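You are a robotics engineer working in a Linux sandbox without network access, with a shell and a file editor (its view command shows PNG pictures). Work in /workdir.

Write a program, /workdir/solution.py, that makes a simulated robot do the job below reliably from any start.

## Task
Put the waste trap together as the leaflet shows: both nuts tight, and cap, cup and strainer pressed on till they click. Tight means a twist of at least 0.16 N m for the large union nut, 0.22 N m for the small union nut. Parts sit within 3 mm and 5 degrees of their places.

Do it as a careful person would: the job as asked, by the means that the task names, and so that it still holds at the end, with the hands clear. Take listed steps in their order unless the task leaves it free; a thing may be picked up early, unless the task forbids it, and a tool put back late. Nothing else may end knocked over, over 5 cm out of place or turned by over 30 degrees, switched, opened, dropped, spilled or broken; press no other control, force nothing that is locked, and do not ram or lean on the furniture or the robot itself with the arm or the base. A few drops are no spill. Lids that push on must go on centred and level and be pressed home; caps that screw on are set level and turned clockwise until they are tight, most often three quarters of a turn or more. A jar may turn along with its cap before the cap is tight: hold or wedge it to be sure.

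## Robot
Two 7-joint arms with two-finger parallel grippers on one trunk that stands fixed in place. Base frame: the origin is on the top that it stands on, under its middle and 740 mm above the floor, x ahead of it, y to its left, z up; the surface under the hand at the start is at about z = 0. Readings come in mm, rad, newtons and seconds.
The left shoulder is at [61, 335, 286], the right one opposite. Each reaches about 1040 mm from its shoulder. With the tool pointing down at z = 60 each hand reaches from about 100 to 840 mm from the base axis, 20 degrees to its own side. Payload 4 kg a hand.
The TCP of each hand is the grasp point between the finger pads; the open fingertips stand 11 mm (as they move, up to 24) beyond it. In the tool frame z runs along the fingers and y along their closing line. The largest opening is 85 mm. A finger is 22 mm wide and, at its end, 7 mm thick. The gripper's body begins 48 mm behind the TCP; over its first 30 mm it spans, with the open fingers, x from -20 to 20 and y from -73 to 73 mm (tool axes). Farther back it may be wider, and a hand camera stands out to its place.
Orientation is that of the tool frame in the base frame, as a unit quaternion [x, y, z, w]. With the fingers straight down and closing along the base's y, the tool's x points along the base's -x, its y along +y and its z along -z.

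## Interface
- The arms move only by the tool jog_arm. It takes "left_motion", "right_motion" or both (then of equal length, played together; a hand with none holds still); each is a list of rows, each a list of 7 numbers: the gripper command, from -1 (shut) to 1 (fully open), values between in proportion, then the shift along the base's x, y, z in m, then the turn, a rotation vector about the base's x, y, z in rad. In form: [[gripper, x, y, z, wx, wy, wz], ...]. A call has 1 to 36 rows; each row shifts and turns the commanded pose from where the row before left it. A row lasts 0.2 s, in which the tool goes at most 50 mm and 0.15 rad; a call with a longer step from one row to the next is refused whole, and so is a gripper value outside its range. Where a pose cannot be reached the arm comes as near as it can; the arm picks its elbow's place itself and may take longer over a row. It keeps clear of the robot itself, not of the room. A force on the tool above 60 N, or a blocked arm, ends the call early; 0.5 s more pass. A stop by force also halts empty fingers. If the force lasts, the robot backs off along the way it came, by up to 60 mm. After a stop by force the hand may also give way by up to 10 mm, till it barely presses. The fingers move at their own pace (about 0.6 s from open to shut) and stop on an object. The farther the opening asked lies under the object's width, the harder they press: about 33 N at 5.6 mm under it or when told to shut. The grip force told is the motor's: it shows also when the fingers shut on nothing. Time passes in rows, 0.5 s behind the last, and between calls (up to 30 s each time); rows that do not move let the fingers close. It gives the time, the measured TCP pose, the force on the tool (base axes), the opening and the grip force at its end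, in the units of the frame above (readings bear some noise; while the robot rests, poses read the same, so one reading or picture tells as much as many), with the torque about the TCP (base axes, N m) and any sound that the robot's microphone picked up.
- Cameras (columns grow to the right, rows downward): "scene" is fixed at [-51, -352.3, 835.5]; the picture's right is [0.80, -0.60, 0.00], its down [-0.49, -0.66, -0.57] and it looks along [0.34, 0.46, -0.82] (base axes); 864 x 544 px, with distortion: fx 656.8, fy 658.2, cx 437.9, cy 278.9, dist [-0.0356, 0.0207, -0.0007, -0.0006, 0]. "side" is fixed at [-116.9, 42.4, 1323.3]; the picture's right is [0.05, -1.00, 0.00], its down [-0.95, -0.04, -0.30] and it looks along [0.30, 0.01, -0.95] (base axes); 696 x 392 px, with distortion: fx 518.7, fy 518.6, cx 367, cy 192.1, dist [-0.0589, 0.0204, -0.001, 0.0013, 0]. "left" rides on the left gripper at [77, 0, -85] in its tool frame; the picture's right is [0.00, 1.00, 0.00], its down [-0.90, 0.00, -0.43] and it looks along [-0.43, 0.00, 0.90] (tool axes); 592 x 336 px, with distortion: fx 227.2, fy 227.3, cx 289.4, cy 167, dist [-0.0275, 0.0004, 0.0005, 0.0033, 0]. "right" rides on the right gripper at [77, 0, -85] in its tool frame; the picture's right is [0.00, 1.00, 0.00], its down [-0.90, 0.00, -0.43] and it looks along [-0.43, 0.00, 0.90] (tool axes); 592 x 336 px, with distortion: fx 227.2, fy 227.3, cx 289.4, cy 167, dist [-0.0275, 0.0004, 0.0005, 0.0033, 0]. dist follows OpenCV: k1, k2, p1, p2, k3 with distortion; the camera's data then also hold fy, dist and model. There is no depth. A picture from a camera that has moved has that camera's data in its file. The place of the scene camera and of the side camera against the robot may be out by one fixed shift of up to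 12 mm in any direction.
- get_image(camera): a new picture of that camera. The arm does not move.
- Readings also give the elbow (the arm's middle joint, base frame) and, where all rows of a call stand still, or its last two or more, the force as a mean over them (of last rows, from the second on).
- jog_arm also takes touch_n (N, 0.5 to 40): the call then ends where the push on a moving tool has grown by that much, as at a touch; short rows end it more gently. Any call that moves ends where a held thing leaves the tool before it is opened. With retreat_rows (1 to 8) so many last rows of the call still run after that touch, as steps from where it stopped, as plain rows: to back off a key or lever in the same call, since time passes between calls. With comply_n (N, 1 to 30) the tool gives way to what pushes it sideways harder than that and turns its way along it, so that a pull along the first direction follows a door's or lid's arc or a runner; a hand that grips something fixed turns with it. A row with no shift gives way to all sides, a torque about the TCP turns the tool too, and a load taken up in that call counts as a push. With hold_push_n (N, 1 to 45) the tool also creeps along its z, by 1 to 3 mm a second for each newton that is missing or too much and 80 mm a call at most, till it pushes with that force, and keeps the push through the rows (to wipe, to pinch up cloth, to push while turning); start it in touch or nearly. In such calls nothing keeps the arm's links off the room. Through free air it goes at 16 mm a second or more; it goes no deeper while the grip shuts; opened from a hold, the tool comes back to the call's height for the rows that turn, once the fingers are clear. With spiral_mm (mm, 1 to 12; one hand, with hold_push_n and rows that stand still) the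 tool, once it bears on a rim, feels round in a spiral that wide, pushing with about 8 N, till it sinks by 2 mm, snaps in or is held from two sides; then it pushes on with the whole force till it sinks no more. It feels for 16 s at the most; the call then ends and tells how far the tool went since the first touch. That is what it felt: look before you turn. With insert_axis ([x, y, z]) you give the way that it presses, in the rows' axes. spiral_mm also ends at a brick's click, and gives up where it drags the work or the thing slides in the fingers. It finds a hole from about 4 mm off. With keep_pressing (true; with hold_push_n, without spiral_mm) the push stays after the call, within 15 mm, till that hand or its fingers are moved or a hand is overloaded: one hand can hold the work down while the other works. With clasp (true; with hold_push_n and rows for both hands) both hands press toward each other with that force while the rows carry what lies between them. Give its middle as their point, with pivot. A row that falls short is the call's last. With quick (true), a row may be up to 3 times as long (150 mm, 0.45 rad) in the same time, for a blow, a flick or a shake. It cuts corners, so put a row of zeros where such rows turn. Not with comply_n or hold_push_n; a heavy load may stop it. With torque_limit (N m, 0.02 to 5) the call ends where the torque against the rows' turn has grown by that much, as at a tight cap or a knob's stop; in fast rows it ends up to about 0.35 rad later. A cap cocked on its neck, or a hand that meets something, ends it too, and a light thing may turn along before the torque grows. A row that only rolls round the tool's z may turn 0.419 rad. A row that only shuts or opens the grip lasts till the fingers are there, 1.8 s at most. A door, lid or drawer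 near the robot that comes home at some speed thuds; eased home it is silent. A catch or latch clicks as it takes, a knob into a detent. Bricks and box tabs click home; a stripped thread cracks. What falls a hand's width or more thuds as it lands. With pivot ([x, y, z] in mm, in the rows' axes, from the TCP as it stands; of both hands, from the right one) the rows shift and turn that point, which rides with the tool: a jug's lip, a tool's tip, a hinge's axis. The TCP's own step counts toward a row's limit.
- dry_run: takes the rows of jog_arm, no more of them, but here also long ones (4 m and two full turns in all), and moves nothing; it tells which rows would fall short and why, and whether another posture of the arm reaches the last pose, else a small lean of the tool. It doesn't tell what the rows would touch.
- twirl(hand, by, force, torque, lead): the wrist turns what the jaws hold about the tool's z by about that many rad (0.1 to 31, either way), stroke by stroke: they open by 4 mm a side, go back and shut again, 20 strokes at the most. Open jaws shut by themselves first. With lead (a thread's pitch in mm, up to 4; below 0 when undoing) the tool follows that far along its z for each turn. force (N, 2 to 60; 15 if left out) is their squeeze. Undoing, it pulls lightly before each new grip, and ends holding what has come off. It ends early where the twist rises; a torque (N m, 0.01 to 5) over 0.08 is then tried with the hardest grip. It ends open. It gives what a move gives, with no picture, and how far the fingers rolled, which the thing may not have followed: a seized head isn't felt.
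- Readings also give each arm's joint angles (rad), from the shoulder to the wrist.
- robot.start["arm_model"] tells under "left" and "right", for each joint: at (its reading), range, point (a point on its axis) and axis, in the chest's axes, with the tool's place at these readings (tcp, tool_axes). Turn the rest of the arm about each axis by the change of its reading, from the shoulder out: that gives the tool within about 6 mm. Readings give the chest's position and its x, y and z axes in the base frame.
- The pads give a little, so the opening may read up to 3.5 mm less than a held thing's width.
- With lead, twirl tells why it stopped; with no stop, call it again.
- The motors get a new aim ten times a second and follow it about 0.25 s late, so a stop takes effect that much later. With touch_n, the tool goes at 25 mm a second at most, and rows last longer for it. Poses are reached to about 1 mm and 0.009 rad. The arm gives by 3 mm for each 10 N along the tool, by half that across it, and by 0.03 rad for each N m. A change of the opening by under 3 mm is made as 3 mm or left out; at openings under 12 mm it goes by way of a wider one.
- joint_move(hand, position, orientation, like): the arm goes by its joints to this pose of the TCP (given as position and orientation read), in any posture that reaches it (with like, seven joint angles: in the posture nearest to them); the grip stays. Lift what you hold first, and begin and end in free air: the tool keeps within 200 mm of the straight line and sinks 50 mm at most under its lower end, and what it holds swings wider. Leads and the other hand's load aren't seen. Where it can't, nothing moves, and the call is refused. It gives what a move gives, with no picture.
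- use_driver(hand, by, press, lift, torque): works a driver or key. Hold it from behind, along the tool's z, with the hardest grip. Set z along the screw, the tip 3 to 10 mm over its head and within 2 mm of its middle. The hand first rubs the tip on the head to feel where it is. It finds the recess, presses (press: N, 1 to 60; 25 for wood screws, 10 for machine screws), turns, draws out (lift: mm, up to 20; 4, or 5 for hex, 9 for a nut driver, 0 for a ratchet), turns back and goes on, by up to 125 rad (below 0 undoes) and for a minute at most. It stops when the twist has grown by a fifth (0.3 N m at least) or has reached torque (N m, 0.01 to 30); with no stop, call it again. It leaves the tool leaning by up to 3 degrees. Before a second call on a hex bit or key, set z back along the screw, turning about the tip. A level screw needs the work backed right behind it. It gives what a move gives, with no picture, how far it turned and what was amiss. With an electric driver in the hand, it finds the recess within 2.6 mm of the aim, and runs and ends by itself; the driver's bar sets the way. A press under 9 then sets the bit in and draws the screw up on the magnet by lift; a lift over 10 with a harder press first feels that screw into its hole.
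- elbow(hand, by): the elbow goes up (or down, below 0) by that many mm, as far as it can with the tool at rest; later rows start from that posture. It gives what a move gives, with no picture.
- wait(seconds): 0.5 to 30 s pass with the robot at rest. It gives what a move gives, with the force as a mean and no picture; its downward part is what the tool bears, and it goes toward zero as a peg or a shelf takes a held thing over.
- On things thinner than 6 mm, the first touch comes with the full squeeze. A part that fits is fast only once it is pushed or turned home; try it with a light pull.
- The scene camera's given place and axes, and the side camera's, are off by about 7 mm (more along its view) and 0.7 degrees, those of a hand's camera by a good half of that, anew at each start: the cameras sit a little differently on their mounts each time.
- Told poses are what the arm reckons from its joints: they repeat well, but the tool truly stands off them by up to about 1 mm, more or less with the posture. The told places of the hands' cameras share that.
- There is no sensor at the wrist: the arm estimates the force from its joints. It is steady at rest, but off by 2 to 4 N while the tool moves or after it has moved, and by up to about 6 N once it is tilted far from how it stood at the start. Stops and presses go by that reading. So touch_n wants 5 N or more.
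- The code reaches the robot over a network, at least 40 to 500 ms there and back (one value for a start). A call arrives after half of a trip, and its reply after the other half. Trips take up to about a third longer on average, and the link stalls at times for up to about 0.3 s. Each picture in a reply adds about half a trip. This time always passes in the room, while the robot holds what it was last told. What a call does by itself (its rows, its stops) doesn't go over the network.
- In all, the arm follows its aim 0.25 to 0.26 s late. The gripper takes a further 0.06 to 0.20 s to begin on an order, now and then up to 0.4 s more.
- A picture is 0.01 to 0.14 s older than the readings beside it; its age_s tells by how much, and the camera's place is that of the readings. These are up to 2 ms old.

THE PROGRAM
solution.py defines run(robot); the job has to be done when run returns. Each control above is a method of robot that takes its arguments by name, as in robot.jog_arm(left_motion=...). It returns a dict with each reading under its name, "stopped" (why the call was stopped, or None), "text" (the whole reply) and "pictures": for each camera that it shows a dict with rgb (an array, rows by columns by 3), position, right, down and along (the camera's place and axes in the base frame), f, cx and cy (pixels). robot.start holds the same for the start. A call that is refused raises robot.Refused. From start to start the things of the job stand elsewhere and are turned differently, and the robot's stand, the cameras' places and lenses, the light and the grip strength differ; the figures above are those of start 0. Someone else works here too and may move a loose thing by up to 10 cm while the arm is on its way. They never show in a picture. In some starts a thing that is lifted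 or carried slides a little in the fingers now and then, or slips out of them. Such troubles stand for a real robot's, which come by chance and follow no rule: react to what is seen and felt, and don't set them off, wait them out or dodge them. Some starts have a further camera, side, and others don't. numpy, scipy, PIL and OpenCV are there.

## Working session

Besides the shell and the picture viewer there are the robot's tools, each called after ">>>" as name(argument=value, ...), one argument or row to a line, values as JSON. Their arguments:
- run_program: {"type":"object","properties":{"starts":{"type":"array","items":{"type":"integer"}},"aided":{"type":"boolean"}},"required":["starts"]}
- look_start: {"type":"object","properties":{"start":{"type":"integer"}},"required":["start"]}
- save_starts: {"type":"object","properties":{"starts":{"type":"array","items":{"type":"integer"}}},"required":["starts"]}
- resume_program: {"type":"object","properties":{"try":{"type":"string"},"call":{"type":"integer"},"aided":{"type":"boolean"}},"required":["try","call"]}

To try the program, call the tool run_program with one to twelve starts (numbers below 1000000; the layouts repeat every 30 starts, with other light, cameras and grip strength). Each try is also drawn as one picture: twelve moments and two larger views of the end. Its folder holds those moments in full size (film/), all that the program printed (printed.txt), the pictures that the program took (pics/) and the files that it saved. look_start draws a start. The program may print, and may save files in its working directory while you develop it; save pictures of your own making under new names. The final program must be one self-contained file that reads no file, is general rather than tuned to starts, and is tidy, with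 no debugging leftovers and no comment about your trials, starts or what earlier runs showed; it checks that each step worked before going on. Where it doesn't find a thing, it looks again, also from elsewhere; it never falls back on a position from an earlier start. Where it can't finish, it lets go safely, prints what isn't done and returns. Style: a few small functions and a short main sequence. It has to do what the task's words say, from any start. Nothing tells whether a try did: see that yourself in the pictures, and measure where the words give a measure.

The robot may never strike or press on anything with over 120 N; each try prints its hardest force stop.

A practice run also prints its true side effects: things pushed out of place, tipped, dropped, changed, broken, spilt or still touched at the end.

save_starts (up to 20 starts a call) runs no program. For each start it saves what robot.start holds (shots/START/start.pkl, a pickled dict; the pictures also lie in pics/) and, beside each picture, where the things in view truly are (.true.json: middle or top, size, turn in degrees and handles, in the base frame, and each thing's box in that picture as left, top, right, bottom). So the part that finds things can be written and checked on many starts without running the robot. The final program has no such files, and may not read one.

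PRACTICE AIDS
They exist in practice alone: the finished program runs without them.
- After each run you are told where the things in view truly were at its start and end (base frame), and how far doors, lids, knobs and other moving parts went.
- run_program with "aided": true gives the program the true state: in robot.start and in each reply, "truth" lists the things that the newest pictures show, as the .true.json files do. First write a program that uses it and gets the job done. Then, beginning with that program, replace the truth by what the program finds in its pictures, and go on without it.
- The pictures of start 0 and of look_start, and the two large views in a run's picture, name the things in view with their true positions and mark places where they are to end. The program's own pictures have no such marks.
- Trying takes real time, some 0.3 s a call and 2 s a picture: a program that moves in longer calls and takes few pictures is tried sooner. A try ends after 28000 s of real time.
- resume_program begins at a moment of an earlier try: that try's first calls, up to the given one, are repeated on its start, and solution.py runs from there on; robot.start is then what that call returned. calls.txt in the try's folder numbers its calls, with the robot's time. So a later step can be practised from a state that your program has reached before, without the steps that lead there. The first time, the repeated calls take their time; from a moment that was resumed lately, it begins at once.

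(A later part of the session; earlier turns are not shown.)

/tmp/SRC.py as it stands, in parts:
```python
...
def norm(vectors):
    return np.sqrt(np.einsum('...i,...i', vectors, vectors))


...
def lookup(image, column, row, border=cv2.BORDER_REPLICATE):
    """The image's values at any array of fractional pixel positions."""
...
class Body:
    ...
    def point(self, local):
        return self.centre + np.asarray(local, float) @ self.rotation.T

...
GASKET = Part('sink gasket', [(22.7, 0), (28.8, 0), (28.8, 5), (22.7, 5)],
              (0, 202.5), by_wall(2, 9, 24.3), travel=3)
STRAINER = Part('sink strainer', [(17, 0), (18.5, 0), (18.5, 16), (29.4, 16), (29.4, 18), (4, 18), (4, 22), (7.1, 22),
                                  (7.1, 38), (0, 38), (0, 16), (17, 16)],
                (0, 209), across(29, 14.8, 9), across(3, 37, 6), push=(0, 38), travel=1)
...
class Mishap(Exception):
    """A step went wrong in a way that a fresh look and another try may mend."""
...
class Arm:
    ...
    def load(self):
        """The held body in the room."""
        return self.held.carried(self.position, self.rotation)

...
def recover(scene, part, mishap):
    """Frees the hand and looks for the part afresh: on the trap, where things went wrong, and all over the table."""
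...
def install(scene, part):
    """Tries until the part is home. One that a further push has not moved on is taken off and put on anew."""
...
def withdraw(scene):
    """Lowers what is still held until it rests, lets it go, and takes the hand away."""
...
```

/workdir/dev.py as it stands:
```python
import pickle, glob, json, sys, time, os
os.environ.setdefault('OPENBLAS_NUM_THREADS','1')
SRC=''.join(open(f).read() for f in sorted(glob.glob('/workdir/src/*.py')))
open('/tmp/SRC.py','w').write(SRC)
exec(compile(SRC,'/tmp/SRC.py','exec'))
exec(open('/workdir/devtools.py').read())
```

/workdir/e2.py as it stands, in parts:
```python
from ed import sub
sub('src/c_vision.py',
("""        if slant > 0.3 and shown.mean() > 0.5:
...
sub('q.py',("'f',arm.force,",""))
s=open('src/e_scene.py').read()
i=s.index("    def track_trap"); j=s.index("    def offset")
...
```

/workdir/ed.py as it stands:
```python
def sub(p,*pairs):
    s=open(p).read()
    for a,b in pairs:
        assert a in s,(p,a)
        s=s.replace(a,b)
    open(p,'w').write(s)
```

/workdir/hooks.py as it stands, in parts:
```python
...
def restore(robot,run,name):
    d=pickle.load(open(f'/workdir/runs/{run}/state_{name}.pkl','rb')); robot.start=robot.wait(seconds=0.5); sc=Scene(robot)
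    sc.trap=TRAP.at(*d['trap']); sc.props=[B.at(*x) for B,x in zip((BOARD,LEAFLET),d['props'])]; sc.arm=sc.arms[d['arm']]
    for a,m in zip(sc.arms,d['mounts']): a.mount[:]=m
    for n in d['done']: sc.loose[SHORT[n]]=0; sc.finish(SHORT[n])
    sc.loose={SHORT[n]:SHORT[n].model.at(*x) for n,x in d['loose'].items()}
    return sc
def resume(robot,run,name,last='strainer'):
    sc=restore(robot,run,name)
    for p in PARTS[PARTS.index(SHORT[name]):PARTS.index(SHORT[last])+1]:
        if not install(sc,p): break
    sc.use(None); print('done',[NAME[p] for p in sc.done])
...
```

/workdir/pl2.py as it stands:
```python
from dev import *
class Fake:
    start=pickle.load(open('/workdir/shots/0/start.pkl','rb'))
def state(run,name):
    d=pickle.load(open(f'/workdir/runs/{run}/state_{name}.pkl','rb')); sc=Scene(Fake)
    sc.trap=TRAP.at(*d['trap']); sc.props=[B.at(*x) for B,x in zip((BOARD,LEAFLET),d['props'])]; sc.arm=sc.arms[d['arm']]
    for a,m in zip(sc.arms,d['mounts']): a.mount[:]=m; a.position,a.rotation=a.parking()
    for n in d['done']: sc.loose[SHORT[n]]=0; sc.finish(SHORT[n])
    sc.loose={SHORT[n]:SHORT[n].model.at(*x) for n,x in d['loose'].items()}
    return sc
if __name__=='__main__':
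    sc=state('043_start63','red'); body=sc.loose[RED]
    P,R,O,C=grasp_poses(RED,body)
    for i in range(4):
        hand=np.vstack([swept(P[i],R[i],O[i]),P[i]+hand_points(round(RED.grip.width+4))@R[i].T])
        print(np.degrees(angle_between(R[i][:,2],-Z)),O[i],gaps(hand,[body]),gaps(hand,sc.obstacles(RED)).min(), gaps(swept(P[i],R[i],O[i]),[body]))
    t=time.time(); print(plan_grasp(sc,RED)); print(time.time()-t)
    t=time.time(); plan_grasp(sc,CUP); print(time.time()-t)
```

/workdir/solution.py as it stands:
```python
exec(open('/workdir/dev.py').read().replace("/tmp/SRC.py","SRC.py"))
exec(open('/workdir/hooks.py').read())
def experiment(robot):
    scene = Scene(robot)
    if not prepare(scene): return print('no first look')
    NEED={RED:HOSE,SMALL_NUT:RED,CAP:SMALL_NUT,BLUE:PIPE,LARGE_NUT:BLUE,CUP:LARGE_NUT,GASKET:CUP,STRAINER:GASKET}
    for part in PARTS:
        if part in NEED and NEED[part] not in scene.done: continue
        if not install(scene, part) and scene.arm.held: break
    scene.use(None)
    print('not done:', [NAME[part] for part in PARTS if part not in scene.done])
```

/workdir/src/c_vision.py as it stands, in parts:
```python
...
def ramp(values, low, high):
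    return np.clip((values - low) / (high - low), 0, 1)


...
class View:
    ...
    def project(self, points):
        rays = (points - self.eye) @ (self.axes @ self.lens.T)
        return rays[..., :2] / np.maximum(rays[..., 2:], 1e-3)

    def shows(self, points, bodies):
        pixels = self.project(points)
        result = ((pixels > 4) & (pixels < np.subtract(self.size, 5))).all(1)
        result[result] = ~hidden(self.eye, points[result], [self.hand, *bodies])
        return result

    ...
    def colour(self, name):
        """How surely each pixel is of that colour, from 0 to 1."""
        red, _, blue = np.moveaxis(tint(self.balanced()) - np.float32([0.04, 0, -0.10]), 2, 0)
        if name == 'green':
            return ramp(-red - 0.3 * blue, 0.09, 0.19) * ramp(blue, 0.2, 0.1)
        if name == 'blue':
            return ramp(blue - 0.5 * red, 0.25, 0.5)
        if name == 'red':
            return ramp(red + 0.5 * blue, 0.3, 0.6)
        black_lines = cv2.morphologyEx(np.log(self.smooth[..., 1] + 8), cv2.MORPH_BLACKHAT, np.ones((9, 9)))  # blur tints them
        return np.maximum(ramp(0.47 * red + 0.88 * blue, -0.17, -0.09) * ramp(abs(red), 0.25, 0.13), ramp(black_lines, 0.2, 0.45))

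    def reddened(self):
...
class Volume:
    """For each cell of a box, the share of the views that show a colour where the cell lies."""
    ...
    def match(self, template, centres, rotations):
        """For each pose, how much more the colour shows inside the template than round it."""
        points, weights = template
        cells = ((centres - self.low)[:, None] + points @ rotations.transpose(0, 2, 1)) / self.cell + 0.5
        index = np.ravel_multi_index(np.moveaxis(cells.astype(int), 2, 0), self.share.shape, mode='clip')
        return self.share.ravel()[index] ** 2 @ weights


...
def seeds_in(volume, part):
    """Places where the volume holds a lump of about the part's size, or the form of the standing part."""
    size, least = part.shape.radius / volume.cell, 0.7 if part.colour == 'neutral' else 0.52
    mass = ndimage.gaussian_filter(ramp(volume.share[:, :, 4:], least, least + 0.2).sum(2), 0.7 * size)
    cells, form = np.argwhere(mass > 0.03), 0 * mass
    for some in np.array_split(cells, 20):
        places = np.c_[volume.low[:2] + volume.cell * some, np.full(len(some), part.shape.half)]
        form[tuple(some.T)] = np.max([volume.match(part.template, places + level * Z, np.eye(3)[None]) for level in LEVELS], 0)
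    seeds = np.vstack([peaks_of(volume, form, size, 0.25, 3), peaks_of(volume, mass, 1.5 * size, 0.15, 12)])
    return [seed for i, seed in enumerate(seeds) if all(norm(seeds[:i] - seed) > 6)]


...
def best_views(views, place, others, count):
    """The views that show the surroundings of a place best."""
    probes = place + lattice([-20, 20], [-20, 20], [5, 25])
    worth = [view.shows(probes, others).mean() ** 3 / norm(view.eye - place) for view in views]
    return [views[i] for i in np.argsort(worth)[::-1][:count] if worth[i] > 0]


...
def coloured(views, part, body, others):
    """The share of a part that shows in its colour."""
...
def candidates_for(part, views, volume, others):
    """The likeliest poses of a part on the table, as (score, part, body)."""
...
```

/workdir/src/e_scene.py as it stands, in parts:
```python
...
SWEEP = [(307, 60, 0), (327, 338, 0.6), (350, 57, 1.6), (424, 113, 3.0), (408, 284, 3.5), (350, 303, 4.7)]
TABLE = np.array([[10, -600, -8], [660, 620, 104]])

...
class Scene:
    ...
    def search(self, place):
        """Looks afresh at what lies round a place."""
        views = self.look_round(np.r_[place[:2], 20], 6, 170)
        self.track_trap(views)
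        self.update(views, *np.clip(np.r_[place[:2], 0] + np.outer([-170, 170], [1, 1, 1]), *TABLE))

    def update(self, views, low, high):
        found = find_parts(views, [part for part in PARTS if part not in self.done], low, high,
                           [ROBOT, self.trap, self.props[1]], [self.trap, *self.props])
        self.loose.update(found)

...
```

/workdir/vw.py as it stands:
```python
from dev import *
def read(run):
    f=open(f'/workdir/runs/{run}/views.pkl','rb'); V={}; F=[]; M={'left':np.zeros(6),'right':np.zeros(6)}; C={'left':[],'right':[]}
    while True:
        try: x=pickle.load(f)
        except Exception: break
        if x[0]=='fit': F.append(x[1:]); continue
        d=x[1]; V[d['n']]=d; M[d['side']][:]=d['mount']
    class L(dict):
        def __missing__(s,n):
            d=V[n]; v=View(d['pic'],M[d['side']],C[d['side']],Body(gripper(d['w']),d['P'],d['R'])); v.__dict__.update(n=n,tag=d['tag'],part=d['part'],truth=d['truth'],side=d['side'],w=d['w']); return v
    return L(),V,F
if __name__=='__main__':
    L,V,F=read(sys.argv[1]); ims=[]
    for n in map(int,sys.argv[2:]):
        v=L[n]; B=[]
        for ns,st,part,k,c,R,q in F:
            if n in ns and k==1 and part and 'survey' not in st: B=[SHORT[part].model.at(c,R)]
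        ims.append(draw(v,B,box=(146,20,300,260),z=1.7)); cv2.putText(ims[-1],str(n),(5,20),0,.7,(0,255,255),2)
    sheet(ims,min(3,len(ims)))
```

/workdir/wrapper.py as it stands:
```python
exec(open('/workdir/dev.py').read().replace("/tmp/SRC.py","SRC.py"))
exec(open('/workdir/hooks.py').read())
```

View /workdir/v/b.png

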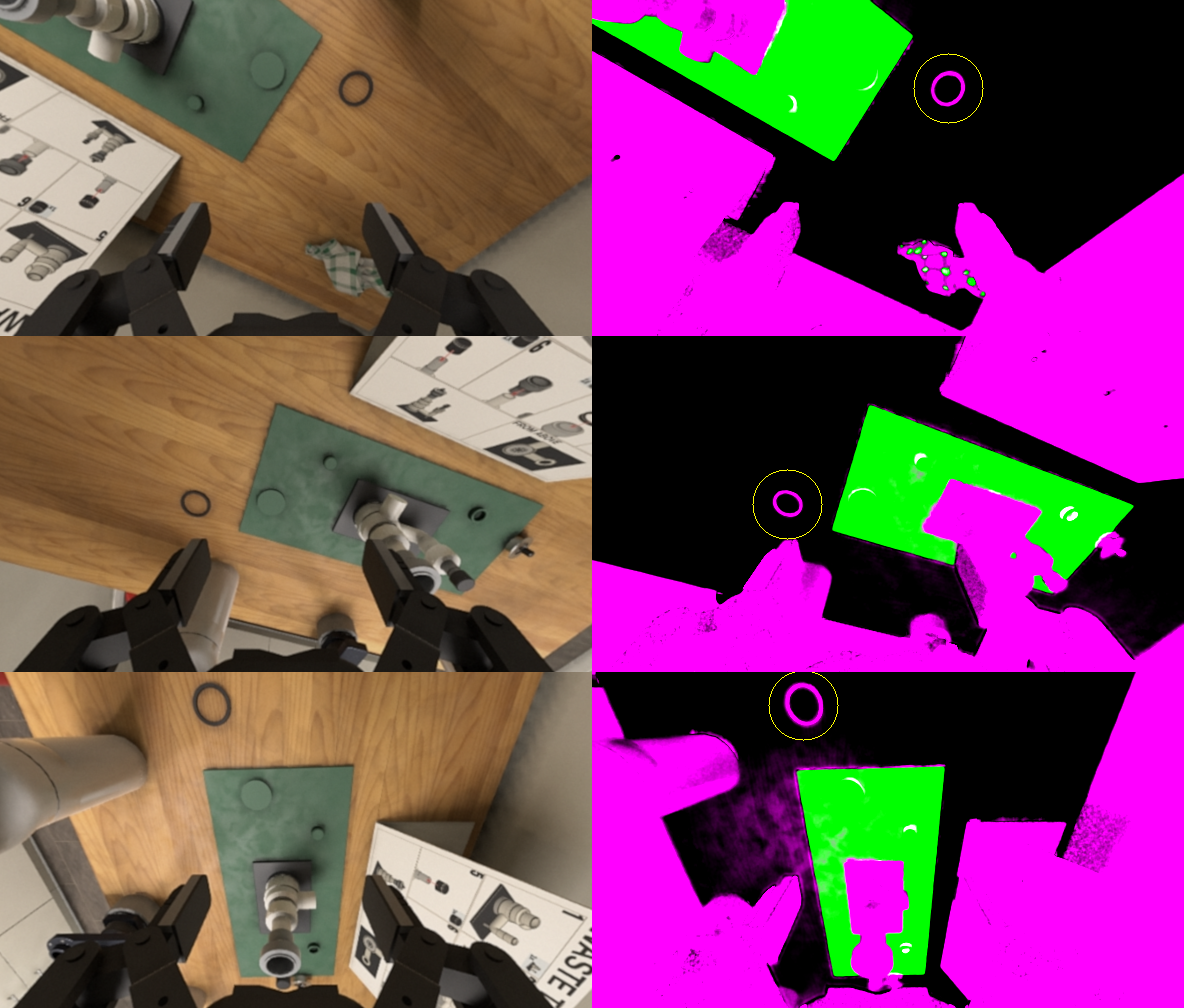

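```bash
cd /workdir; python - <<'E'
from ed import sub
sub('src/c_vision.py',
('''        black_lines = cv2.morphologyEx(np.log(self.smooth[..., 1] + 8), cv2.MORPH_BLACKHAT, np.ones((9, 9)))  # blur tints them
        return np.maximum(ramp(0.47 * red + 0.88 * blue, -0.17, -0.09) * ramp(abs(red), 0.25, 0.13), ramp(black_lines, 0.2, 0.45))
''','''        grey = ramp(0.47 * red + 0.88 * blue, -0.17, -0.09) * ramp(abs(red), 0.25, 0.13)
        dark_lines = cv2.morphologyEx(np.log(self.smooth[..., 1] + 8), cv2.MORPH_BLACKHAT, np.ones((9, 9)))
        return np.maximum(grey, ramp(dark_lines, 0.2, 0.45) * ramp(red, -0.16, -0.06) * ramp(red, 0.4, 0.3))  # blur tints thin things
'''))
E
cat > t40.py <<'E'
from vw import *
from pl2 import state
runs=sorted(os.path.basename(r) for r in glob.glob('runs/052*')+glob.glob('runs/059*') if os.path.exists(r+'/state_hose.pkl'))
for run in runs[int(sys.argv[1])::2]:
    L,V,F=read(run); sc=state(run,'hose'); ns=[]
    for n in V:
        if V[n]['tag'][:1]!=['survey']: break
        ns.append(n)
    allv={n:L[n] for n in ns}
    for v in allv.values(): v.mount=sc.arms[v.side=='right'].mount
    views=[allv[n] for n in ns if 'calibrate' not in V[n]['tag']]
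    T={}
    for n in ns: T.update(V[n]['truth'])
    t=time.process_time(); old=dict(sc.loose); sc.loose={}; sc.update(views,*TABLE); t=time.process_time()-t
    def errs(found):
        out=[]
        for p in PARTS:
            if p.name not in T: continue
            if p not in found: out.append(NAME[p]+':miss'); continue
            e=norm(found[p].centre-np.array(T[p.name]['centre']))
            if e>3: out.append(f'{NAME[p]}:{e:.0f}')
        return out
    # false positives: everything truly there is masked, ask for every part again
    bodies=list(sc.loose.values()); vol=Volume(views,'neutral',*TABLE,2.5,[ROBOT,sc.trap,sc.props[1]]+bodies); fp=[]
    for p in (CAP,GASKET,SMALL_NUT,HOSE):
        C=[e for e in candidates_for(p,views,vol,[sc.trap,*sc.props]+bodies) if all(norm(e[2].centre-b.centre)>25 for b in bodies)]
        if C: e=max(C,key=lambda e:e[0]); fp+=[f'{NAME[p]} {e[0]:.2f} {e[2].centre.round()}']*int(e[0]>.5)
    print(run,'old',errs(old),'new',errs(sc.loose),'cpu %.0f'%t,fp,flush=True)
E
python t40.py 0 > /tmp/o0 2>&1 & python t40.py 1 > /tmp/o1 2>&1; wait; cat /tmp/o0 /tmp/o1
```

```text
052_start240 old [] new [] cpu 24 []
052_start244 old [] new [] cpu 26 ['cap 0.66 [508. 472.  17.]', 'gasket 0.62 [502. 492.  25.]', 'snut 0.75 [473. 528.  24.]']
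052_start248 old [] new [] cpu 25 []
052_start252 old [] new [] cpu 25 ['gasket 0.66 [500. 546.  27.]', 'snut 0.65 [497. 521.  24.]']
052_start257 old [] new [] cpu 25 ['cap 0.71 [516. 509.  21.]', 'gasket 0.70 [543. 487.  28.]', 'snut 0.68 [505. 518.  26.]', 'hose 0.63 [507. 591.  26.]']
052_start268 old ['cup:3'] new ['cup:3'] cpu 26 []
059_start273 old [] new [] cpu 27 ['cap 0.69 [ 648. -440.   31.]']
059_start283 old [] new [] cpu 25 ['cap 0.63 [482. 185.  13.]']
059_start286 old [] new [] cpu 27 ['cap 0.74 [555. 566.  15.]', 'gasket 0.77 [550. 597.  27.]', 'snut 0.66 [545. 571.  24.]', 'hose 0.53 [534. 585.  15.]']
059_start291 old [] new [] cpu 27 ['cap 0.76 [556. 564.  14.]', 'gasket 0.73 [552. 595.  20.]', 'snut 0.75 [541. 563.  22.]', 'hose 0.68 [539. 547.  32.]']
059_start294 old [] new [] cpu 26 []
059_start299 old [] new [] cpu 29 ['cap 0.79 [555. 566.  15.]', 'gasket 0.86 [547. 584.  29.]', 'snut 0.68 [538. 565.  24.]', 'hose 0.61 [535. 546.  41.]']
052_start241 old [] new [] cpu 24 ['cap 0.74 [551. 563.  15.]', 'snut 0.67 [538. 563.  28.]', 'hose 0.56 [522. 565.  28.]']
052_start246 old [] new [] cpu 26 ['cap 0.86 [556. 565.  16.]', 'gasket 0.75 [549. 582.  32.]', 'snut 0.76 [538. 569.  22.]', 'hose 0.68 [543. 551.  34.]']
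052_start250 old [] new [] cpu 26 ['cap 0.87 [557. 579.  21.]', 'gasket 0.84 [543. 588.  30.]', 'snut 0.69 [546. 575.  24.]', 'hose 0.74 [540. 552.  31.]']
052_start255 old [] new [] cpu 24 ['cap 0.76 [514. 519.  15.]', 'gasket 0.68 [512. 539.  26.]', 'snut 0.76 [500. 525.  23.]', 'hose 0.66 [496. 508.  33.]']
052_start258 old [] new [] cpu 27 []
059_start262 old [] new [] cpu 26 ['cap 0.74 [552. 567.  25.]', 'snut 0.64 [547. 568.  27.]']
059_start279 old [] new [] cpu 25 []
059_start284 old [] new [] cpu 25 ['cap 0.79 [561. 567.  13.]', 'snut 0.66 [540. 564.  26.]']
059_start289 old [] new [] cpu 26 ['cap 0.72 [559. 520.  15.]', 'gasket 0.76 [547. 540.  31.]', 'snut 0.85 [515. 568.  32.]']
059_start292 old [] new [] cpu 27 ['gasket 0.62 [548. 586.  32.]', 'snut 0.64 [540. 563.  21.]']
059_start296 old [] new [] cpu 27 []
```

```bash
cd /workdir; cat > t44.py <<'E'
from vw import *
from pl2 import state
runs=sorted(os.path.basename(r) for r in glob.glob('runs/052*')+glob.glob('runs/059*') if os.path.exists(r+'/state_hose.pkl'))
rows=[]
for run in runs[int(sys.argv[1])::2]:
    L,V,F=read(run); sc=state(run,'hose'); ns=[]
    for n in V:
        if V[n]['tag'][:1]!=['survey']: break
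        ns.append(n)
    allv={n:L[n] for n in ns}
    for v in allv.values(): v.mount=sc.arms[v.side=='right'].mount
    views=[allv[n] for n in ns if 'calibrate' not in V[n]['tag']]
    known=[ROBOT,sc.trap,sc.props[1]]; others=[sc.trap,*sc.props]; bodies=list(sc.loose.values())
    vol=Volume(views,'neutral',*TABLE,2.5,known); vol2=Volume(views,'neutral',*TABLE,2.5,known+bodies)
    def feats(p,b,vol,others):
        pts,w=p.template; m=[vol.match((pts,w*(s*w>0)*s),b.centre[None],b.rotation[None])[0] for s in (1,-1)]
        near=best_views(views,np.r_[b.centre[:2],15],others,6)
        ring=b.centre*[1,1,0]+(p.shape.reach+14)*CIRCLE+10*Z
        far=vol.match((ring-b.centre,np.ones(24)/24),b.centre[None],np.eye(3)[None])[0]
        inside=b.point(p.inside); g=[];lum=[]
        for v in near:
            px=v.project(inside[v.shows(inside,others)])
            if len(px)>10: l=np.log(lookup(v.smooth[...,1],*px.T)+8); g.append(l.std()); lum.append(np.median(l)-np.log(np.median(v.smooth[:200,:,1])+8))
        return [*m,far,np.mean(g),np.mean(lum),coloured(near,p,b,others)]
    for p in PARTS:
        if p.colour!='neutral': continue
        C=[e for e in candidates_for(p,views,vol,others) if norm(e[2].centre-sc.loose[p].centre)<5]
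        if C: e=max(C,key=lambda e:e[0]); rows.append((run,NAME[p],1,e[0],*feats(p,e[2],vol,others)))
        else: rows.append((run,NAME[p],1,0,*feats(p,sc.loose[p],vol,others)))
        C=[e for e in candidates_for(p,views,vol2,others+bodies) if all(norm(e[2].centre-b.centre)>25 for b in bodies)]
        for e in C:
            if e[0]>.58: rows.append((run,NAME[p],0,e[0],*feats(p,e[2],vol2,others),*e[2].centre))
pickle.dump(rows,open(f'/tmp/rows{sys.argv[1]}.pkl','wb'))
E
python t44.py 0 > /tmp/o0 2>&1 & python t44.py 1 > /tmp/o1 2>&1; wait; cat /tmp/o0 /tmp/o1; cat > t45.py <<'E'
import pickle,numpy as np
np.set_printoptions(precision=2,suppress=True,linewidth=200)
R=sum([pickle.load(open(f'/tmp/rows{i}.pkl','rb')) for i in (0,1)],[])
print('cols: score inside shell far lumsd lum coloured')
for name in 'hose pipe lnut snut cap cup gasket strainer'.split():
    for t in 1,0:
        A=np.array([r[3:10] for r in R if r[1]==name and r[2]==t],float)
        if len(A): print(name,t,len(A),'min',A.min(0),'med',np.median(A,0),'max',A.max(0))
print([ (r[0],r[1],round(r[3],2),np.round(r[10:])) for r in R if r[2]==0 and r[11]<450])
E
python t45.py
```

```text
cols: score inside shell far lumsd lum coloured
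hose 1 23 min [ 0.77  0.73  0.16  0.01  0.19 -0.42  0.94] med [ 0.89  0.89  0.19  0.06  0.24 -0.31  0.98] max [1.02 0.93 0.31 0.2  0.26 0.   1.  ]
hose 0 11 min [ 0.61  0.49  0.19  0.08  0.14 -0.2   0.67] med [ 0.67  0.55  0.29  0.11  0.21 -0.11  0.74] max [0.75 0.62 0.4  0.15 0.25 0.   0.82]
pipe 1 23 min [0.96 0.58 0.23 0.02 0.17 0.06 0.94] med [1.17 0.87 0.28 0.08 0.26 0.13 0.97] max [1.26 0.92 0.37 0.2  0.32 0.46 1.  ]
pipe 0 3 min [ 0.58  0.5   0.36  0.23  0.15 -0.11  0.75] med [0.59 0.57 0.47 0.27 0.24 0.06 0.83] max [0.62 0.64 0.51 0.27 0.29 0.08 0.93]
lnut 1 23 min [0.95 0.82 0.32 0.05 0.34 0.13 0.94] med [1.06 0.88 0.42 0.11 0.42 0.29 0.97] max [1.18 0.91 0.47 0.16 0.5  0.44 0.99]
lnut 0 13 min [ 0.59  0.44  0.25  0.07  0.07 -0.53  0.65] med [0.71 0.66 0.49 0.27 0.14 0.14 0.93] max [0.82 0.71 0.59 0.45 0.2  0.17 0.95]
snut 1 23 min [ 0.87  0.78  0.32  0.03  0.27 -0.09  0.91] med [1.05 0.86 0.37 0.07 0.39 0.24 0.96] max [1.15 0.91 0.47 0.17 0.48 0.39 1.  ]
snut 0 75 min [ 0.58  0.41  0.18  0.1   0.08 -0.37  0.6 ] med [ 0.65  0.5   0.24  0.15  0.25 -0.15  0.72] max [0.76 0.72 0.5  0.36 0.34 0.19 0.98]
cap 1 23 min [ 0.84  0.55  0.1   0.    0.21 -0.92  0.76] med [ 1.07  0.71  0.12  0.02  0.38 -0.54  0.83] max [ 1.18  0.84  0.28  0.05  0.54 -0.4   0.97]
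cap 0 72 min [ 0.59  0.21  0.1   0.01  0.07 -0.31  0.59] med [ 0.68  0.57  0.31  0.2   0.22 -0.15  0.78] max [0.88 0.79 0.59 0.32 0.41 0.1  0.99]
cup 1 23 min [ 0.76  0.88  0.29  0.06  0.27 -0.2   0.98] med [ 0.9   0.91  0.34  0.09  0.4  -0.06  0.99] max [0.96 0.93 0.41 0.13 0.47 0.03 1.  ]
cup 0 1 min [0.6  0.63 0.56 0.29 0.17 0.22 0.87] med [0.6  0.63 0.56 0.29 0.17 0.22 0.87] max [0.6  0.63 0.56 0.29 0.17 0.22 0.87]
gasket 1 23 min [ 0.91  0.49  0.1   0.    0.14 -0.77  0.76] med [ 1.01  0.76  0.13  0.02  0.16 -0.66  0.93] max [ 1.12  0.83  0.16  0.03  0.2  -0.54  0.94]
gasket 0 28 min [ 0.6   0.47  0.29  0.17  0.1  -0.36  0.71] med [ 0.7   0.6   0.42  0.24  0.16 -0.07  0.88] max [0.84 0.75 0.6  0.59 0.25 0.17 0.96]
strainer 1 23 min [ 0.87  0.86  0.3   0.01  0.39 -0.53  0.97] med [ 1.09  0.9   0.37  0.02  0.44 -0.27  0.99] max [ 1.16  0.94  0.42  0.07  0.56 -0.    1.  ]
strainer 0 5 min [ 0.58  0.41  0.21  0.15  0.15 -0.17  0.58] med [0.6  0.52 0.45 0.48 0.18 0.19 0.8 ] max [0.68 0.56 0.46 0.49 0.25 0.3  0.88]
[('059_start273', 'cap', np.float64(0.71), array([ 645., -444.,   33.])), ('059_start273', 'cap', np.float64(0.68), array([ 643., -447.,   35.])), ('059_start273', 'cap', np.float64(0.7), array([ 647., -444.,   31.])), ('059_start283', 'cap', np.float64(0.59), array([482., 184.,  12.])), ('059_start283', 'cap', np.float64(0.64), array([482., 184.,  12.]))]
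```

```bash
cd /workdir; python - <<'E'
from ed import sub
sub('src/c_vision.py',
('''    size, least = part.shape.radius / volume.cell, 0.7 if part.colour == 'neutral' else 0.52
    mass = ndimage.gaussian_filter(ramp(volume.share[:, :, 4:], least, least + 0.2).sum(2), 0.7 * size)
''','''    size, least = part.shape.radius / volume.cell, 0.7 if part.colour == 'neutral' else 0.52
    filled = ramp(volume.share[:, :, 4:], least, least + 0.2)
    lumps = ndimage.label(ndimage.binary_dilation(filled[..., :3].any(2), iterations=2))[0]
    mass = ndimage.gaussian_filter(filled.sum(2) * ~np.isin(lumps, lumps[:, [0, -1]]), 0.7 * size)
'''),
('''or the form of the standing part."""''','''or the form of the standing part.

    A lump that runs out at the side of the volume is something else.
    """'''))
sub('src/e_scene.py',('[660, 620, 104]','[630, 620, 104]'))
E
python t40.py 0 > /tmp/o0 2>&1 & python t40.py 1 > /tmp/o1 2>&1; wait; cat /tmp/o0 /tmp/o1
```

```text
052_start240 old [] new [] cpu 32 []
052_start244 old [] new [] cpu 24 []
052_start248 old [] new [] cpu 29 []
052_start252 old [] new [] cpu 27 []
052_start257 old [] new ['gasket:miss'] cpu 33 []
052_start268 old ['cup:3'] new ['cup:3'] cpu 24 []
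059_start273 old [] new [] cpu 24 []
059_start283 old [] new [] cpu 40 ['cap 0.99 [477. 167.  20.]']
059_start286 old [] new [] cpu 36 []
059_start291 old [] new [] cpu 29 []
059_start294 old [] new [] cpu 25 []
059_start299 old [] new [] cpu 26 []
052_start241 old [] new [] cpu 34 []
052_start246 old [] new [] cpu 23 []
052_start250 old [] new ['gasket:miss'] cpu 28 []
052_start255 old [] new ['gasket:miss'] cpu 32 []
052_start258 old [] new [] cpu 30 []
059_start262 old [] new ['gasket:miss'] cpu 32 []
059_start279 old [] new [] cpu 24 []
059_start284 old [] new [] cpu 35 ['cap 0.50 [227. -42.  12.]']
059_start289 old [] new [] cpu 38 ['cap 0.59 [ 348. -299.   12.]']
059_start292 old [] new [] cpu 28 []
059_start296 old [] new [] cpu 29 []
```

```bash
cd /workdir; python - <<'E'
from ed import sub
sub('src/c_vision.py',
('filled[..., :3].any(2)','filled[..., :12].any(2)'),
('~np.isin(lumps, lumps[:, [0, -1]])','~np.isin(lumps, np.setdiff1d(lumps[:, [0, -1]], 0))'))
E
python t40.py 0 > /tmp/o0 2>&1 & python t40.py 1 > /tmp/o1 2>&1; wait; cat /tmp/o0 /tmp/o1
cat > t46.py <<'E'
from vw import *
from pl2 import state
from PIL import Image
ims=[]
for run in '052_start244','052_start257','059_start283','059_start299','059_start273','059_start289':
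    L,V,F=read(run); sc=state(run,'hose'); ns=[n for n in range(20) if 'calibrate' not in V[n]['tag']]
    views=[L[n] for n in ns]
    for v in views: v.mount=sc.arms[v.side=='right'].mount
    vol=Volume(views,'neutral',*TABLE,2.5,[ROBOT,sc.trap,sc.props[1]])
    filled=ramp(vol.share[:,:,4:],.7,.9); lumps=ndimage.label(ndimage.binary_dilation(filled[...,:12].any(2),iterations=2))[0]; out=np.isin(lumps,np.setdiff1d(lumps[:,[0,-1]],0))
    ims.append(np.dstack([out*255,(lumps>0)*90+np.minimum(filled.sum(2)*16,160),(lumps>0)*90]).astype(np.uint8)[::-1,::-1])
Image.fromarray(np.vstack([np.hstack(ims[i:i+2]) for i in (0,2,4)])).save('v/b.png')
E
python t46.py
```

```text
052_start240 old [] new [] cpu 30 ['gasket 0.70 [ 187. -563.   37.]']
052_start244 old [] new [] cpu 29 ['cap 0.62 [471. 510.  14.]', 'gasket 0.61 [502. 491.  25.]', 'snut 0.54 [496. 476.  22.]']
052_start248 old [] new [] cpu 29 []
052_start252 old [] new [] cpu 28 ['gasket 0.67 [498. 543.  30.]', 'snut 0.65 [497. 520.  24.]', 'hose 0.64 [483. 495.  43.]']
052_start257 old [] new [] cpu 26 ['gasket 0.69 [551. 490.  26.]', 'snut 0.61 [545. 474.  20.]', 'hose 0.60 [481. 578.  51.]']
052_start268 old ['cup:3'] new ['cup:3'] cpu 30 ['cap 0.50 [ 108. -564.   23.]', 'gasket 0.63 [ 453. -565.   37.]', 'hose 0.55 [575. 588.  40.]']
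059_start273 old [] new [] cpu 27 []
059_start283 old [] new [] cpu 31 ['cap 0.59 [482. 185.  14.]']
059_start286 old [] new [] cpu 28 ['cap 0.74 [556. 567.  13.]', 'gasket 0.75 [551. 586.  27.]', 'snut 0.65 [544. 569.  25.]', 'hose 0.83 [528. 540.  43.]']
059_start291 old [] new [] cpu 27 ['cap 0.76 [555. 564.  14.]', 'snut 0.76 [542. 564.  21.]', 'hose 0.77 [530. 543.  40.]']
059_start294 old [] new [] cpu 27 ['gasket 0.70 [ 458. -562.   38.]']
059_start299 old [] new [] cpu 30 ['cap 0.72 [547. 559.  22.]', 'gasket 0.84 [548. 586.  28.]', 'snut 0.70 [537. 564.  26.]']
052_start241 old [] new [] cpu 27 ['gasket 0.75 [548. 581.  29.]', 'snut 0.70 [538. 563.  27.]', 'hose 0.58 [ 528. -142.    7.]']
052_start246 old [] new [] cpu 30 ['cap 0.83 [553. 563.  18.]', 'gasket 0.80 [549. 592.  25.]', 'snut 0.73 [538. 564.  24.]']
052_start250 old [] new [] cpu 28 ['cap 0.62 [529.  23.  26.]', 'gasket 0.86 [542. 585.  32.]', 'snut 0.72 [541. 572.  28.]']
052_start255 old [] new [] cpu 27 ['cap 0.73 [514. 525.  13.]', 'gasket 0.68 [504. 538.  28.]', 'snut 0.75 [500. 525.  23.]', 'hose 0.61 [493. 501.  33.]']
052_start258 old [] new [] cpu 26 []
059_start262 old [] new [] cpu 29 ['cap 0.74 [552. 567.  25.]', 'snut 0.66 [549. 569.  24.]']
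059_start279 old [] new [] cpu 26 []
059_start284 old [] new [] cpu 24 []
059_start289 old [] new [] cpu 27 ['gasket 0.78 [546. 545.  31.]', 'snut 0.68 [543. 521.  25.]']
059_start292 old [] new [] cpu 27 ['gasket 0.64 [482. 582.  40.]', 'snut 0.62 [541. 564.  27.]', 'hose 0.54 [534. 546.  37.]']
059_start296 old [] new [] cpu 27 ['gasket 0.67 [ 456. -564.   37.]']
```

View /workdir/v/b.png

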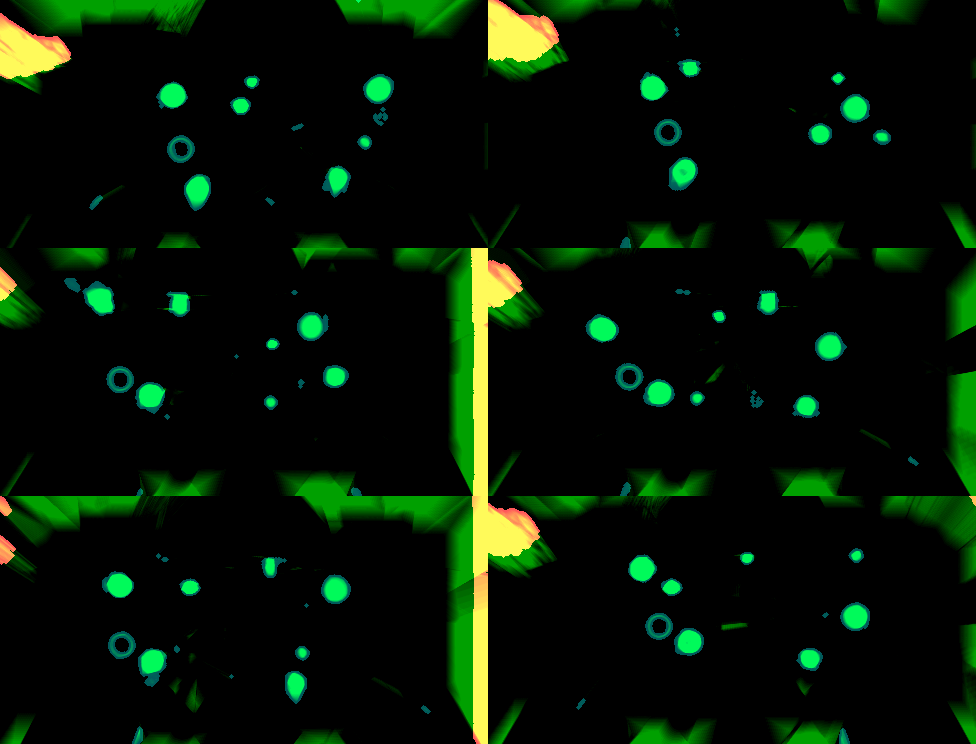

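```bash
cd /workdir; python - <<'E'
from ed import sub
sub('src/c_vision.py',
('~np.isin(lumps, np.setdiff1d(lumps[:, [0, -1]], 0))','~np.isin(lumps, np.r_[0, lumps[:, 0], lumps[:, -1]])'),
('A lump that runs out at the side of the volume is something else.','A lump that floats, or that runs out at the side of the volume, is something else.'))
E
python t40.py 0 > /tmp/o0 2>&1 & python t40.py 1 > /tmp/o1 2>&1; wait; cat /tmp/o0 /tmp/o1
python - <<'E'
import glob,re,numpy as np
for f in sorted(glob.glob('/workdir/runs/0[45]*/log.txt')):
    L=open(f).read().split('\n'); part=None
    for i,l in enumerate(L):
        m=re.search(r'> install (\w+)',l)
        if m: part=m[1]
        if '! advance it slipped' in l:
            v=next((x for x in L[i:] if ' view ' in x and "([" in x),'')
            m=re.search(r'\(\[(.*?)\], (\d+)\) \(.trap., array\(\[(.*?)\]\), (.*?)\)',v)
            if m:
                p=np.array(eval(m[1])); t=np.array(eval(m[3])); a=np.radians(float(m[4])); d=p-t
                loc=np.array([d[0]*np.cos(a)+d[1]*np.sin(a),-d[0]*np.sin(a)+d[1]*np.cos(a)])
                ok=next((x.strip()[-30:] for x in L[i:] if '< install' in x),'')
                print(f.split('/')[3],part,p,'tilt',m[2],'local',loc.round(),'PLATE'*bool(-55<loc[0]<145 and abs(loc[1])<60 and p[2]<70),ok)
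            else: print(f.split('/')[3],part,'no truth')
E
```

```text
052_start240 old [] new [] cpu 23 ['cap 0.58 [ 338. -170.   11.]']
052_start244 old [] new [] cpu 24 []
052_start248 old [] new [] cpu 23 []
052_start252 old [] new [] cpu 24 []
052_start257 old [] new [] cpu 23 []
052_start268 old ['cup:3'] new ['cup:3'] cpu 24 []
059_start273 old [] new [] cpu 26 []
059_start283 old [] new [] cpu 24 ['cap 0.64 [482. 184.  12.]']
059_start286 old [] new [] cpu 24 []
059_start291 old [] new [] cpu 25 []
059_start294 old [] new [] cpu 28 []
059_start299 old [] new [] cpu 29 []
052_start241 old [] new [] cpu 25 ['cap 0.54 [ 530. -171.   12.]']
052_start246 old [] new [] cpu 26 []
052_start250 old [] new [] cpu 23 []
052_start255 old [] new [] cpu 25 ['cap 0.58 [ 409. -312.    9.]']
052_start258 old [] new [] cpu 25 []
059_start262 old [] new [] cpu 24 []
059_start279 old [] new [] cpu 28 []
059_start284 old [] new [] cpu 24 ['cap 0.58 [227. -41.  17.]']
059_start289 old [] new [] cpu 23 ['cap 0.54 [ 347. -301.   11.]']
059_start292 old [] new [] cpu 25 []
059_start296 old [] new [] cpu 27 []
043_start63 red [ 344. -142.   13.] tilt 0 local [-59. 261.]  514.8  < install False
043_start63 red [ 332. -125.   13.] tilt 0 local [-48. 243.]  514.8  < install False
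043_start63 cup [405. 323.  32.] tilt 0 local [-139. -208.]  822.7  < install True
043_start63 strainer [316. -11.  26.] tilt 140 local [-50. 126.]  1051.1  < install False
043_start67 blue [386. 253.  13.] tilt 0 local [-179.   41.]  581.3  < install False
044_start107 snut [ 336. -144.  112.] tilt 0 local [100.  -0.]  755.1  < install True
044_start91 lnut [233. 231.  22.] tilt 0 local [-153.   -2.]  746.2  < install True
044_start91 lnut [253. 220.  22.] tilt 180 local [-140.   16.]  746.2  < install True
044_start94 blue [216. -32. 168.] tilt 60 local [8. 8.]  424.1  < install False
044_start97 blue [474. 297.  11.] tilt 19 local [-222.  129.]  530.4  < install True
046_start135 red [ 291. -178.   23.] tilt 90 local [ -45. -130.]  450.6  < install False
046_start136 strainer [ 386. -285.   26.] tilt 54 local [  37. -259.]  803.1  < install True
049_start155 blue [433. 301.  10.] tilt 17 local [-133.  226.]  425.8  < install True
049_start159 blue [292. 210.  13.] tilt 0 local [ 70. 109.]  400.0  < install True
050_start215 red [ 284. -111.   13.] tilt 0 local [231. -18.]  404.9  < install True
050_start215 cup [360. 329.  32.] tilt 0 local [-181.  158.]  936.6  < install True
052_start246 snut [296. -33.  22.] tilt 0 local [118. 132.]  799.2  < install True
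052_start250 blue [  229. -1831.  -719.] tilt 90 local [  323. -1799.]  935.5  < install False
052_start255 lnut [156. 190.  20.] tilt 14 local [150. 210.]  565.5  < install True
052_start255 gasket [255. 212.  19.] tilt 180 local [231. 150.]  923.7  < install True
052_start268 cap [435. -41.  17.] tilt 0 local [  91. -148.]  810.2  < install True
059_start283 snut [ 340. -117.   22.] tilt 0 local [ 158. -208.]  655.5  < install True
059_start289 red [ 339. -221.   13.] tilt 0 local [222. -12.]  377.0  < install True
059_start292 gasket [231. 418.   3.] tilt 0 local [-330. -101.]  1345.2  < install False
```

```bash
cd /workdir; cp wrapper.py solution.py; cat >> solution.py <<'E'
def experiment(robot):
    resume(robot,'059_start273','snut','cap')
E
sed -n '186,190p' runs/059_start273/calls.txt; sed -n '288,292p' runs/059_start292/calls.txt
```

```text
186 476.5 s get_image
187 482.5 s jog_arm
188 482.6 s get_image
189 490.0 s jog_arm
190 496.4 s jog_arm
288 707.2 s jog_arm
289 707.3 s get_image
290 708.8 s jog_arm
291 709.8 s jog_arm
292 711.6 s jog_arm
```

>>> resume_program(
  try="059_start273",
  call=188,
  aided=true,
)

```text
start 273: the program ran to its end; ended at 722 s after 80 calls; force stops 0; side effects: none; picture: runs/060_start273/film.png
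truly, at the start (base frame, mm): bottle trap middle [224.0, 108.0, 59.0], turned -176.0 degrees; tail pipe middle [399.0, 145.0, 51.0], turned -123.0 degrees; hose tail middle [463.0, -56.0, 34.0], turned -178.0 degrees; large sealing ring middle [251.0, -75.0, 13.0], turned -38.0 degrees; small sealing ring middle [350.0, -141.0, 13.0], turned -33.0 degrees; sink gasket middle [255.0, 315.0, 19.0], turned -90.0 degrees; large union nut middle [215.0, 240.0, 22.0], turned -90.0 degrees; small union nut middle [159.0, -120.0, 20.0], turned 106.0 degrees; blanking cap middle [236.0, -136.0, 17.0], turned -124.0 degrees; waste cup middle [404.0, 320.0, 32.0], turned -113.0 degrees; sink strainer middle [393.0, -219.0, 19.0], turned 95.0 degrees; waste trap leaflet middle [565.0, 5.0, 133.0], turned -90.0 degrees; green work board middle [295.0, 80.0, 12.0], turned -90.0 degrees
truly, at the end (base frame, mm): bottle trap middle [221.0, 113.0, 59.0], turned 179.0 degrees; tail pipe middle [265.0, 114.0, 130.0], turned -130.0 degrees; hose tail middle [164.0, 115.0, 124.0], turned -16.0 degrees; large sealing ring middle [265.0, 114.0, 117.0], turned -26.0 degrees; small sealing ring middle [165.0, 115.0, 115.0], turned -38.0 degrees; sink gasket middle [255.0, 315.0, 19.0], turned -90.0 degrees; large union nut middle [265.0, 114.0, 112.0], turned -108.0 degrees; small union nut middle [165.0, 115.0, 109.0], turned 95.0 degrees; blanking cap middle [164.0, 115.0, 157.0], turned -125.0 degrees; waste cup middle [404.0, 320.0, 32.0], turned -113.0 degrees; sink strainer middle [393.0, -219.0, 19.0], turned 95.0 degrees; tea towel middle [499.0, 754.0, 19.0], its own corners [[497.0, 874.0, 1.0], [452.0, 782.0, 1.0], [536.0, 627.0, 1.0], [449.0, 702.0, 21.0]], 20% lying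 open
small union nut: it does not lie as it was seen
done ['hose', 'pipe', 'red', 'blue', 'lnut', 'snut', 'cap']
sim 721.9 real 524 cpu 23 views 22
```

```bash
cd /workdir; cp wrapper.py solution.py; cat >> solution.py <<'E'
def experiment(robot):
    sc=restore(robot,'059_start292','gasket'); sc.arm=sc.arms[1]; del sc.loose[GASKET]
    recover(sc,GASKET,Mishap('slip',sc.arm.position))
    for p in GASKET,STRAINER: print(install(sc,p))
    withdraw(sc)
E
```

```text
(no output)
```

>>> resume_program(
  try="059_start292",
  call=290,
  aided=true,
)

```text
start 292: the program ran to its end; ended at 2080 s after 413 calls; force stops 0; side effects: none; picture: runs/061_start292/film.png
truly, at the start (base frame, mm): bottle trap middle [339.0, 45.0, 61.0], turned -89.0 degrees; tail pipe middle [443.0, 83.0, 51.0], turned 96.0 degrees; hose tail middle [417.0, -147.0, 47.0], turned 57.0 degrees; large sealing ring middle [358.0, 184.0, 13.0], turned 105.0 degrees; small sealing ring middle [246.0, -79.0, 13.0], turned 7.0 degrees; sink gasket middle [293.0, 279.0, 19.0], turned -89.0 degrees; large union nut middle [255.0, 203.0, 22.0], turned -89.0 degrees; small union nut middle [234.0, -158.0, 22.0], turned 28.0 degrees; blanking cap middle [472.0, -236.0, 13.0], turned 108.0 degrees; waste cup middle [396.0, 304.0, 32.0], turned 79.0 degrees; sink strainer middle [381.0, -244.0, 24.0], turned 24.0 degrees; waste trap leaflet middle [611.0, 14.0, 133.0], turned -90.0 degrees; green work board middle [338.0, 45.0, 12.0], turned -89.0 degrees
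truly, at the end (base frame, mm): bottle trap middle [340.0, 45.0, 61.0], turned -89.0 degrees; tail pipe middle [338.0, 90.0, 131.0], turned 110.0 degrees; hose tail middle [340.0, -10.0, 127.0], turned 89.0 degrees; large sealing ring middle [338.0, 90.0, 118.0], turned 65.0 degrees; small sealing ring middle [341.0, -10.0, 117.0], turned 21.0 degrees; sink gasket middle [231.0, 418.0, 3.0], turned -131.0 degrees; large union nut middle [338.0, 90.0, 113.0], turned -104.0 degrees; small union nut middle [340.0, -10.0, 112.0], turned 34.0 degrees; blanking cap middle [340.0, -10.0, 160.0], turned -175.0 degrees; waste cup middle [338.0, 90.0, 179.0], turned 88.0 degrees; sink strainer middle [376.0, -170.0, 27.0], turned 132.0 degrees
sink gasket: the fingers find no room round it
sink gasket: the fingers find no room round it
sink gasket: the fingers find no room round it
sink gasket: the fingers find no room round it
sink gasket: the fingers find no room round it
sink gasket: the fingers find no room round it
sink gasket: the fingers find no room round it
sink gasket: the fingers find no room round it
sink gasket: the fingers find no room round it
sink gasket: the fingers find no room round it
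False
sink strainer: it slipped out of the fingers
sink strainer: it slipped out of the fingers
sink strainer: it does not lie as it was seen
False
sim 2080.1 real 2434 cpu 725 views 152
```

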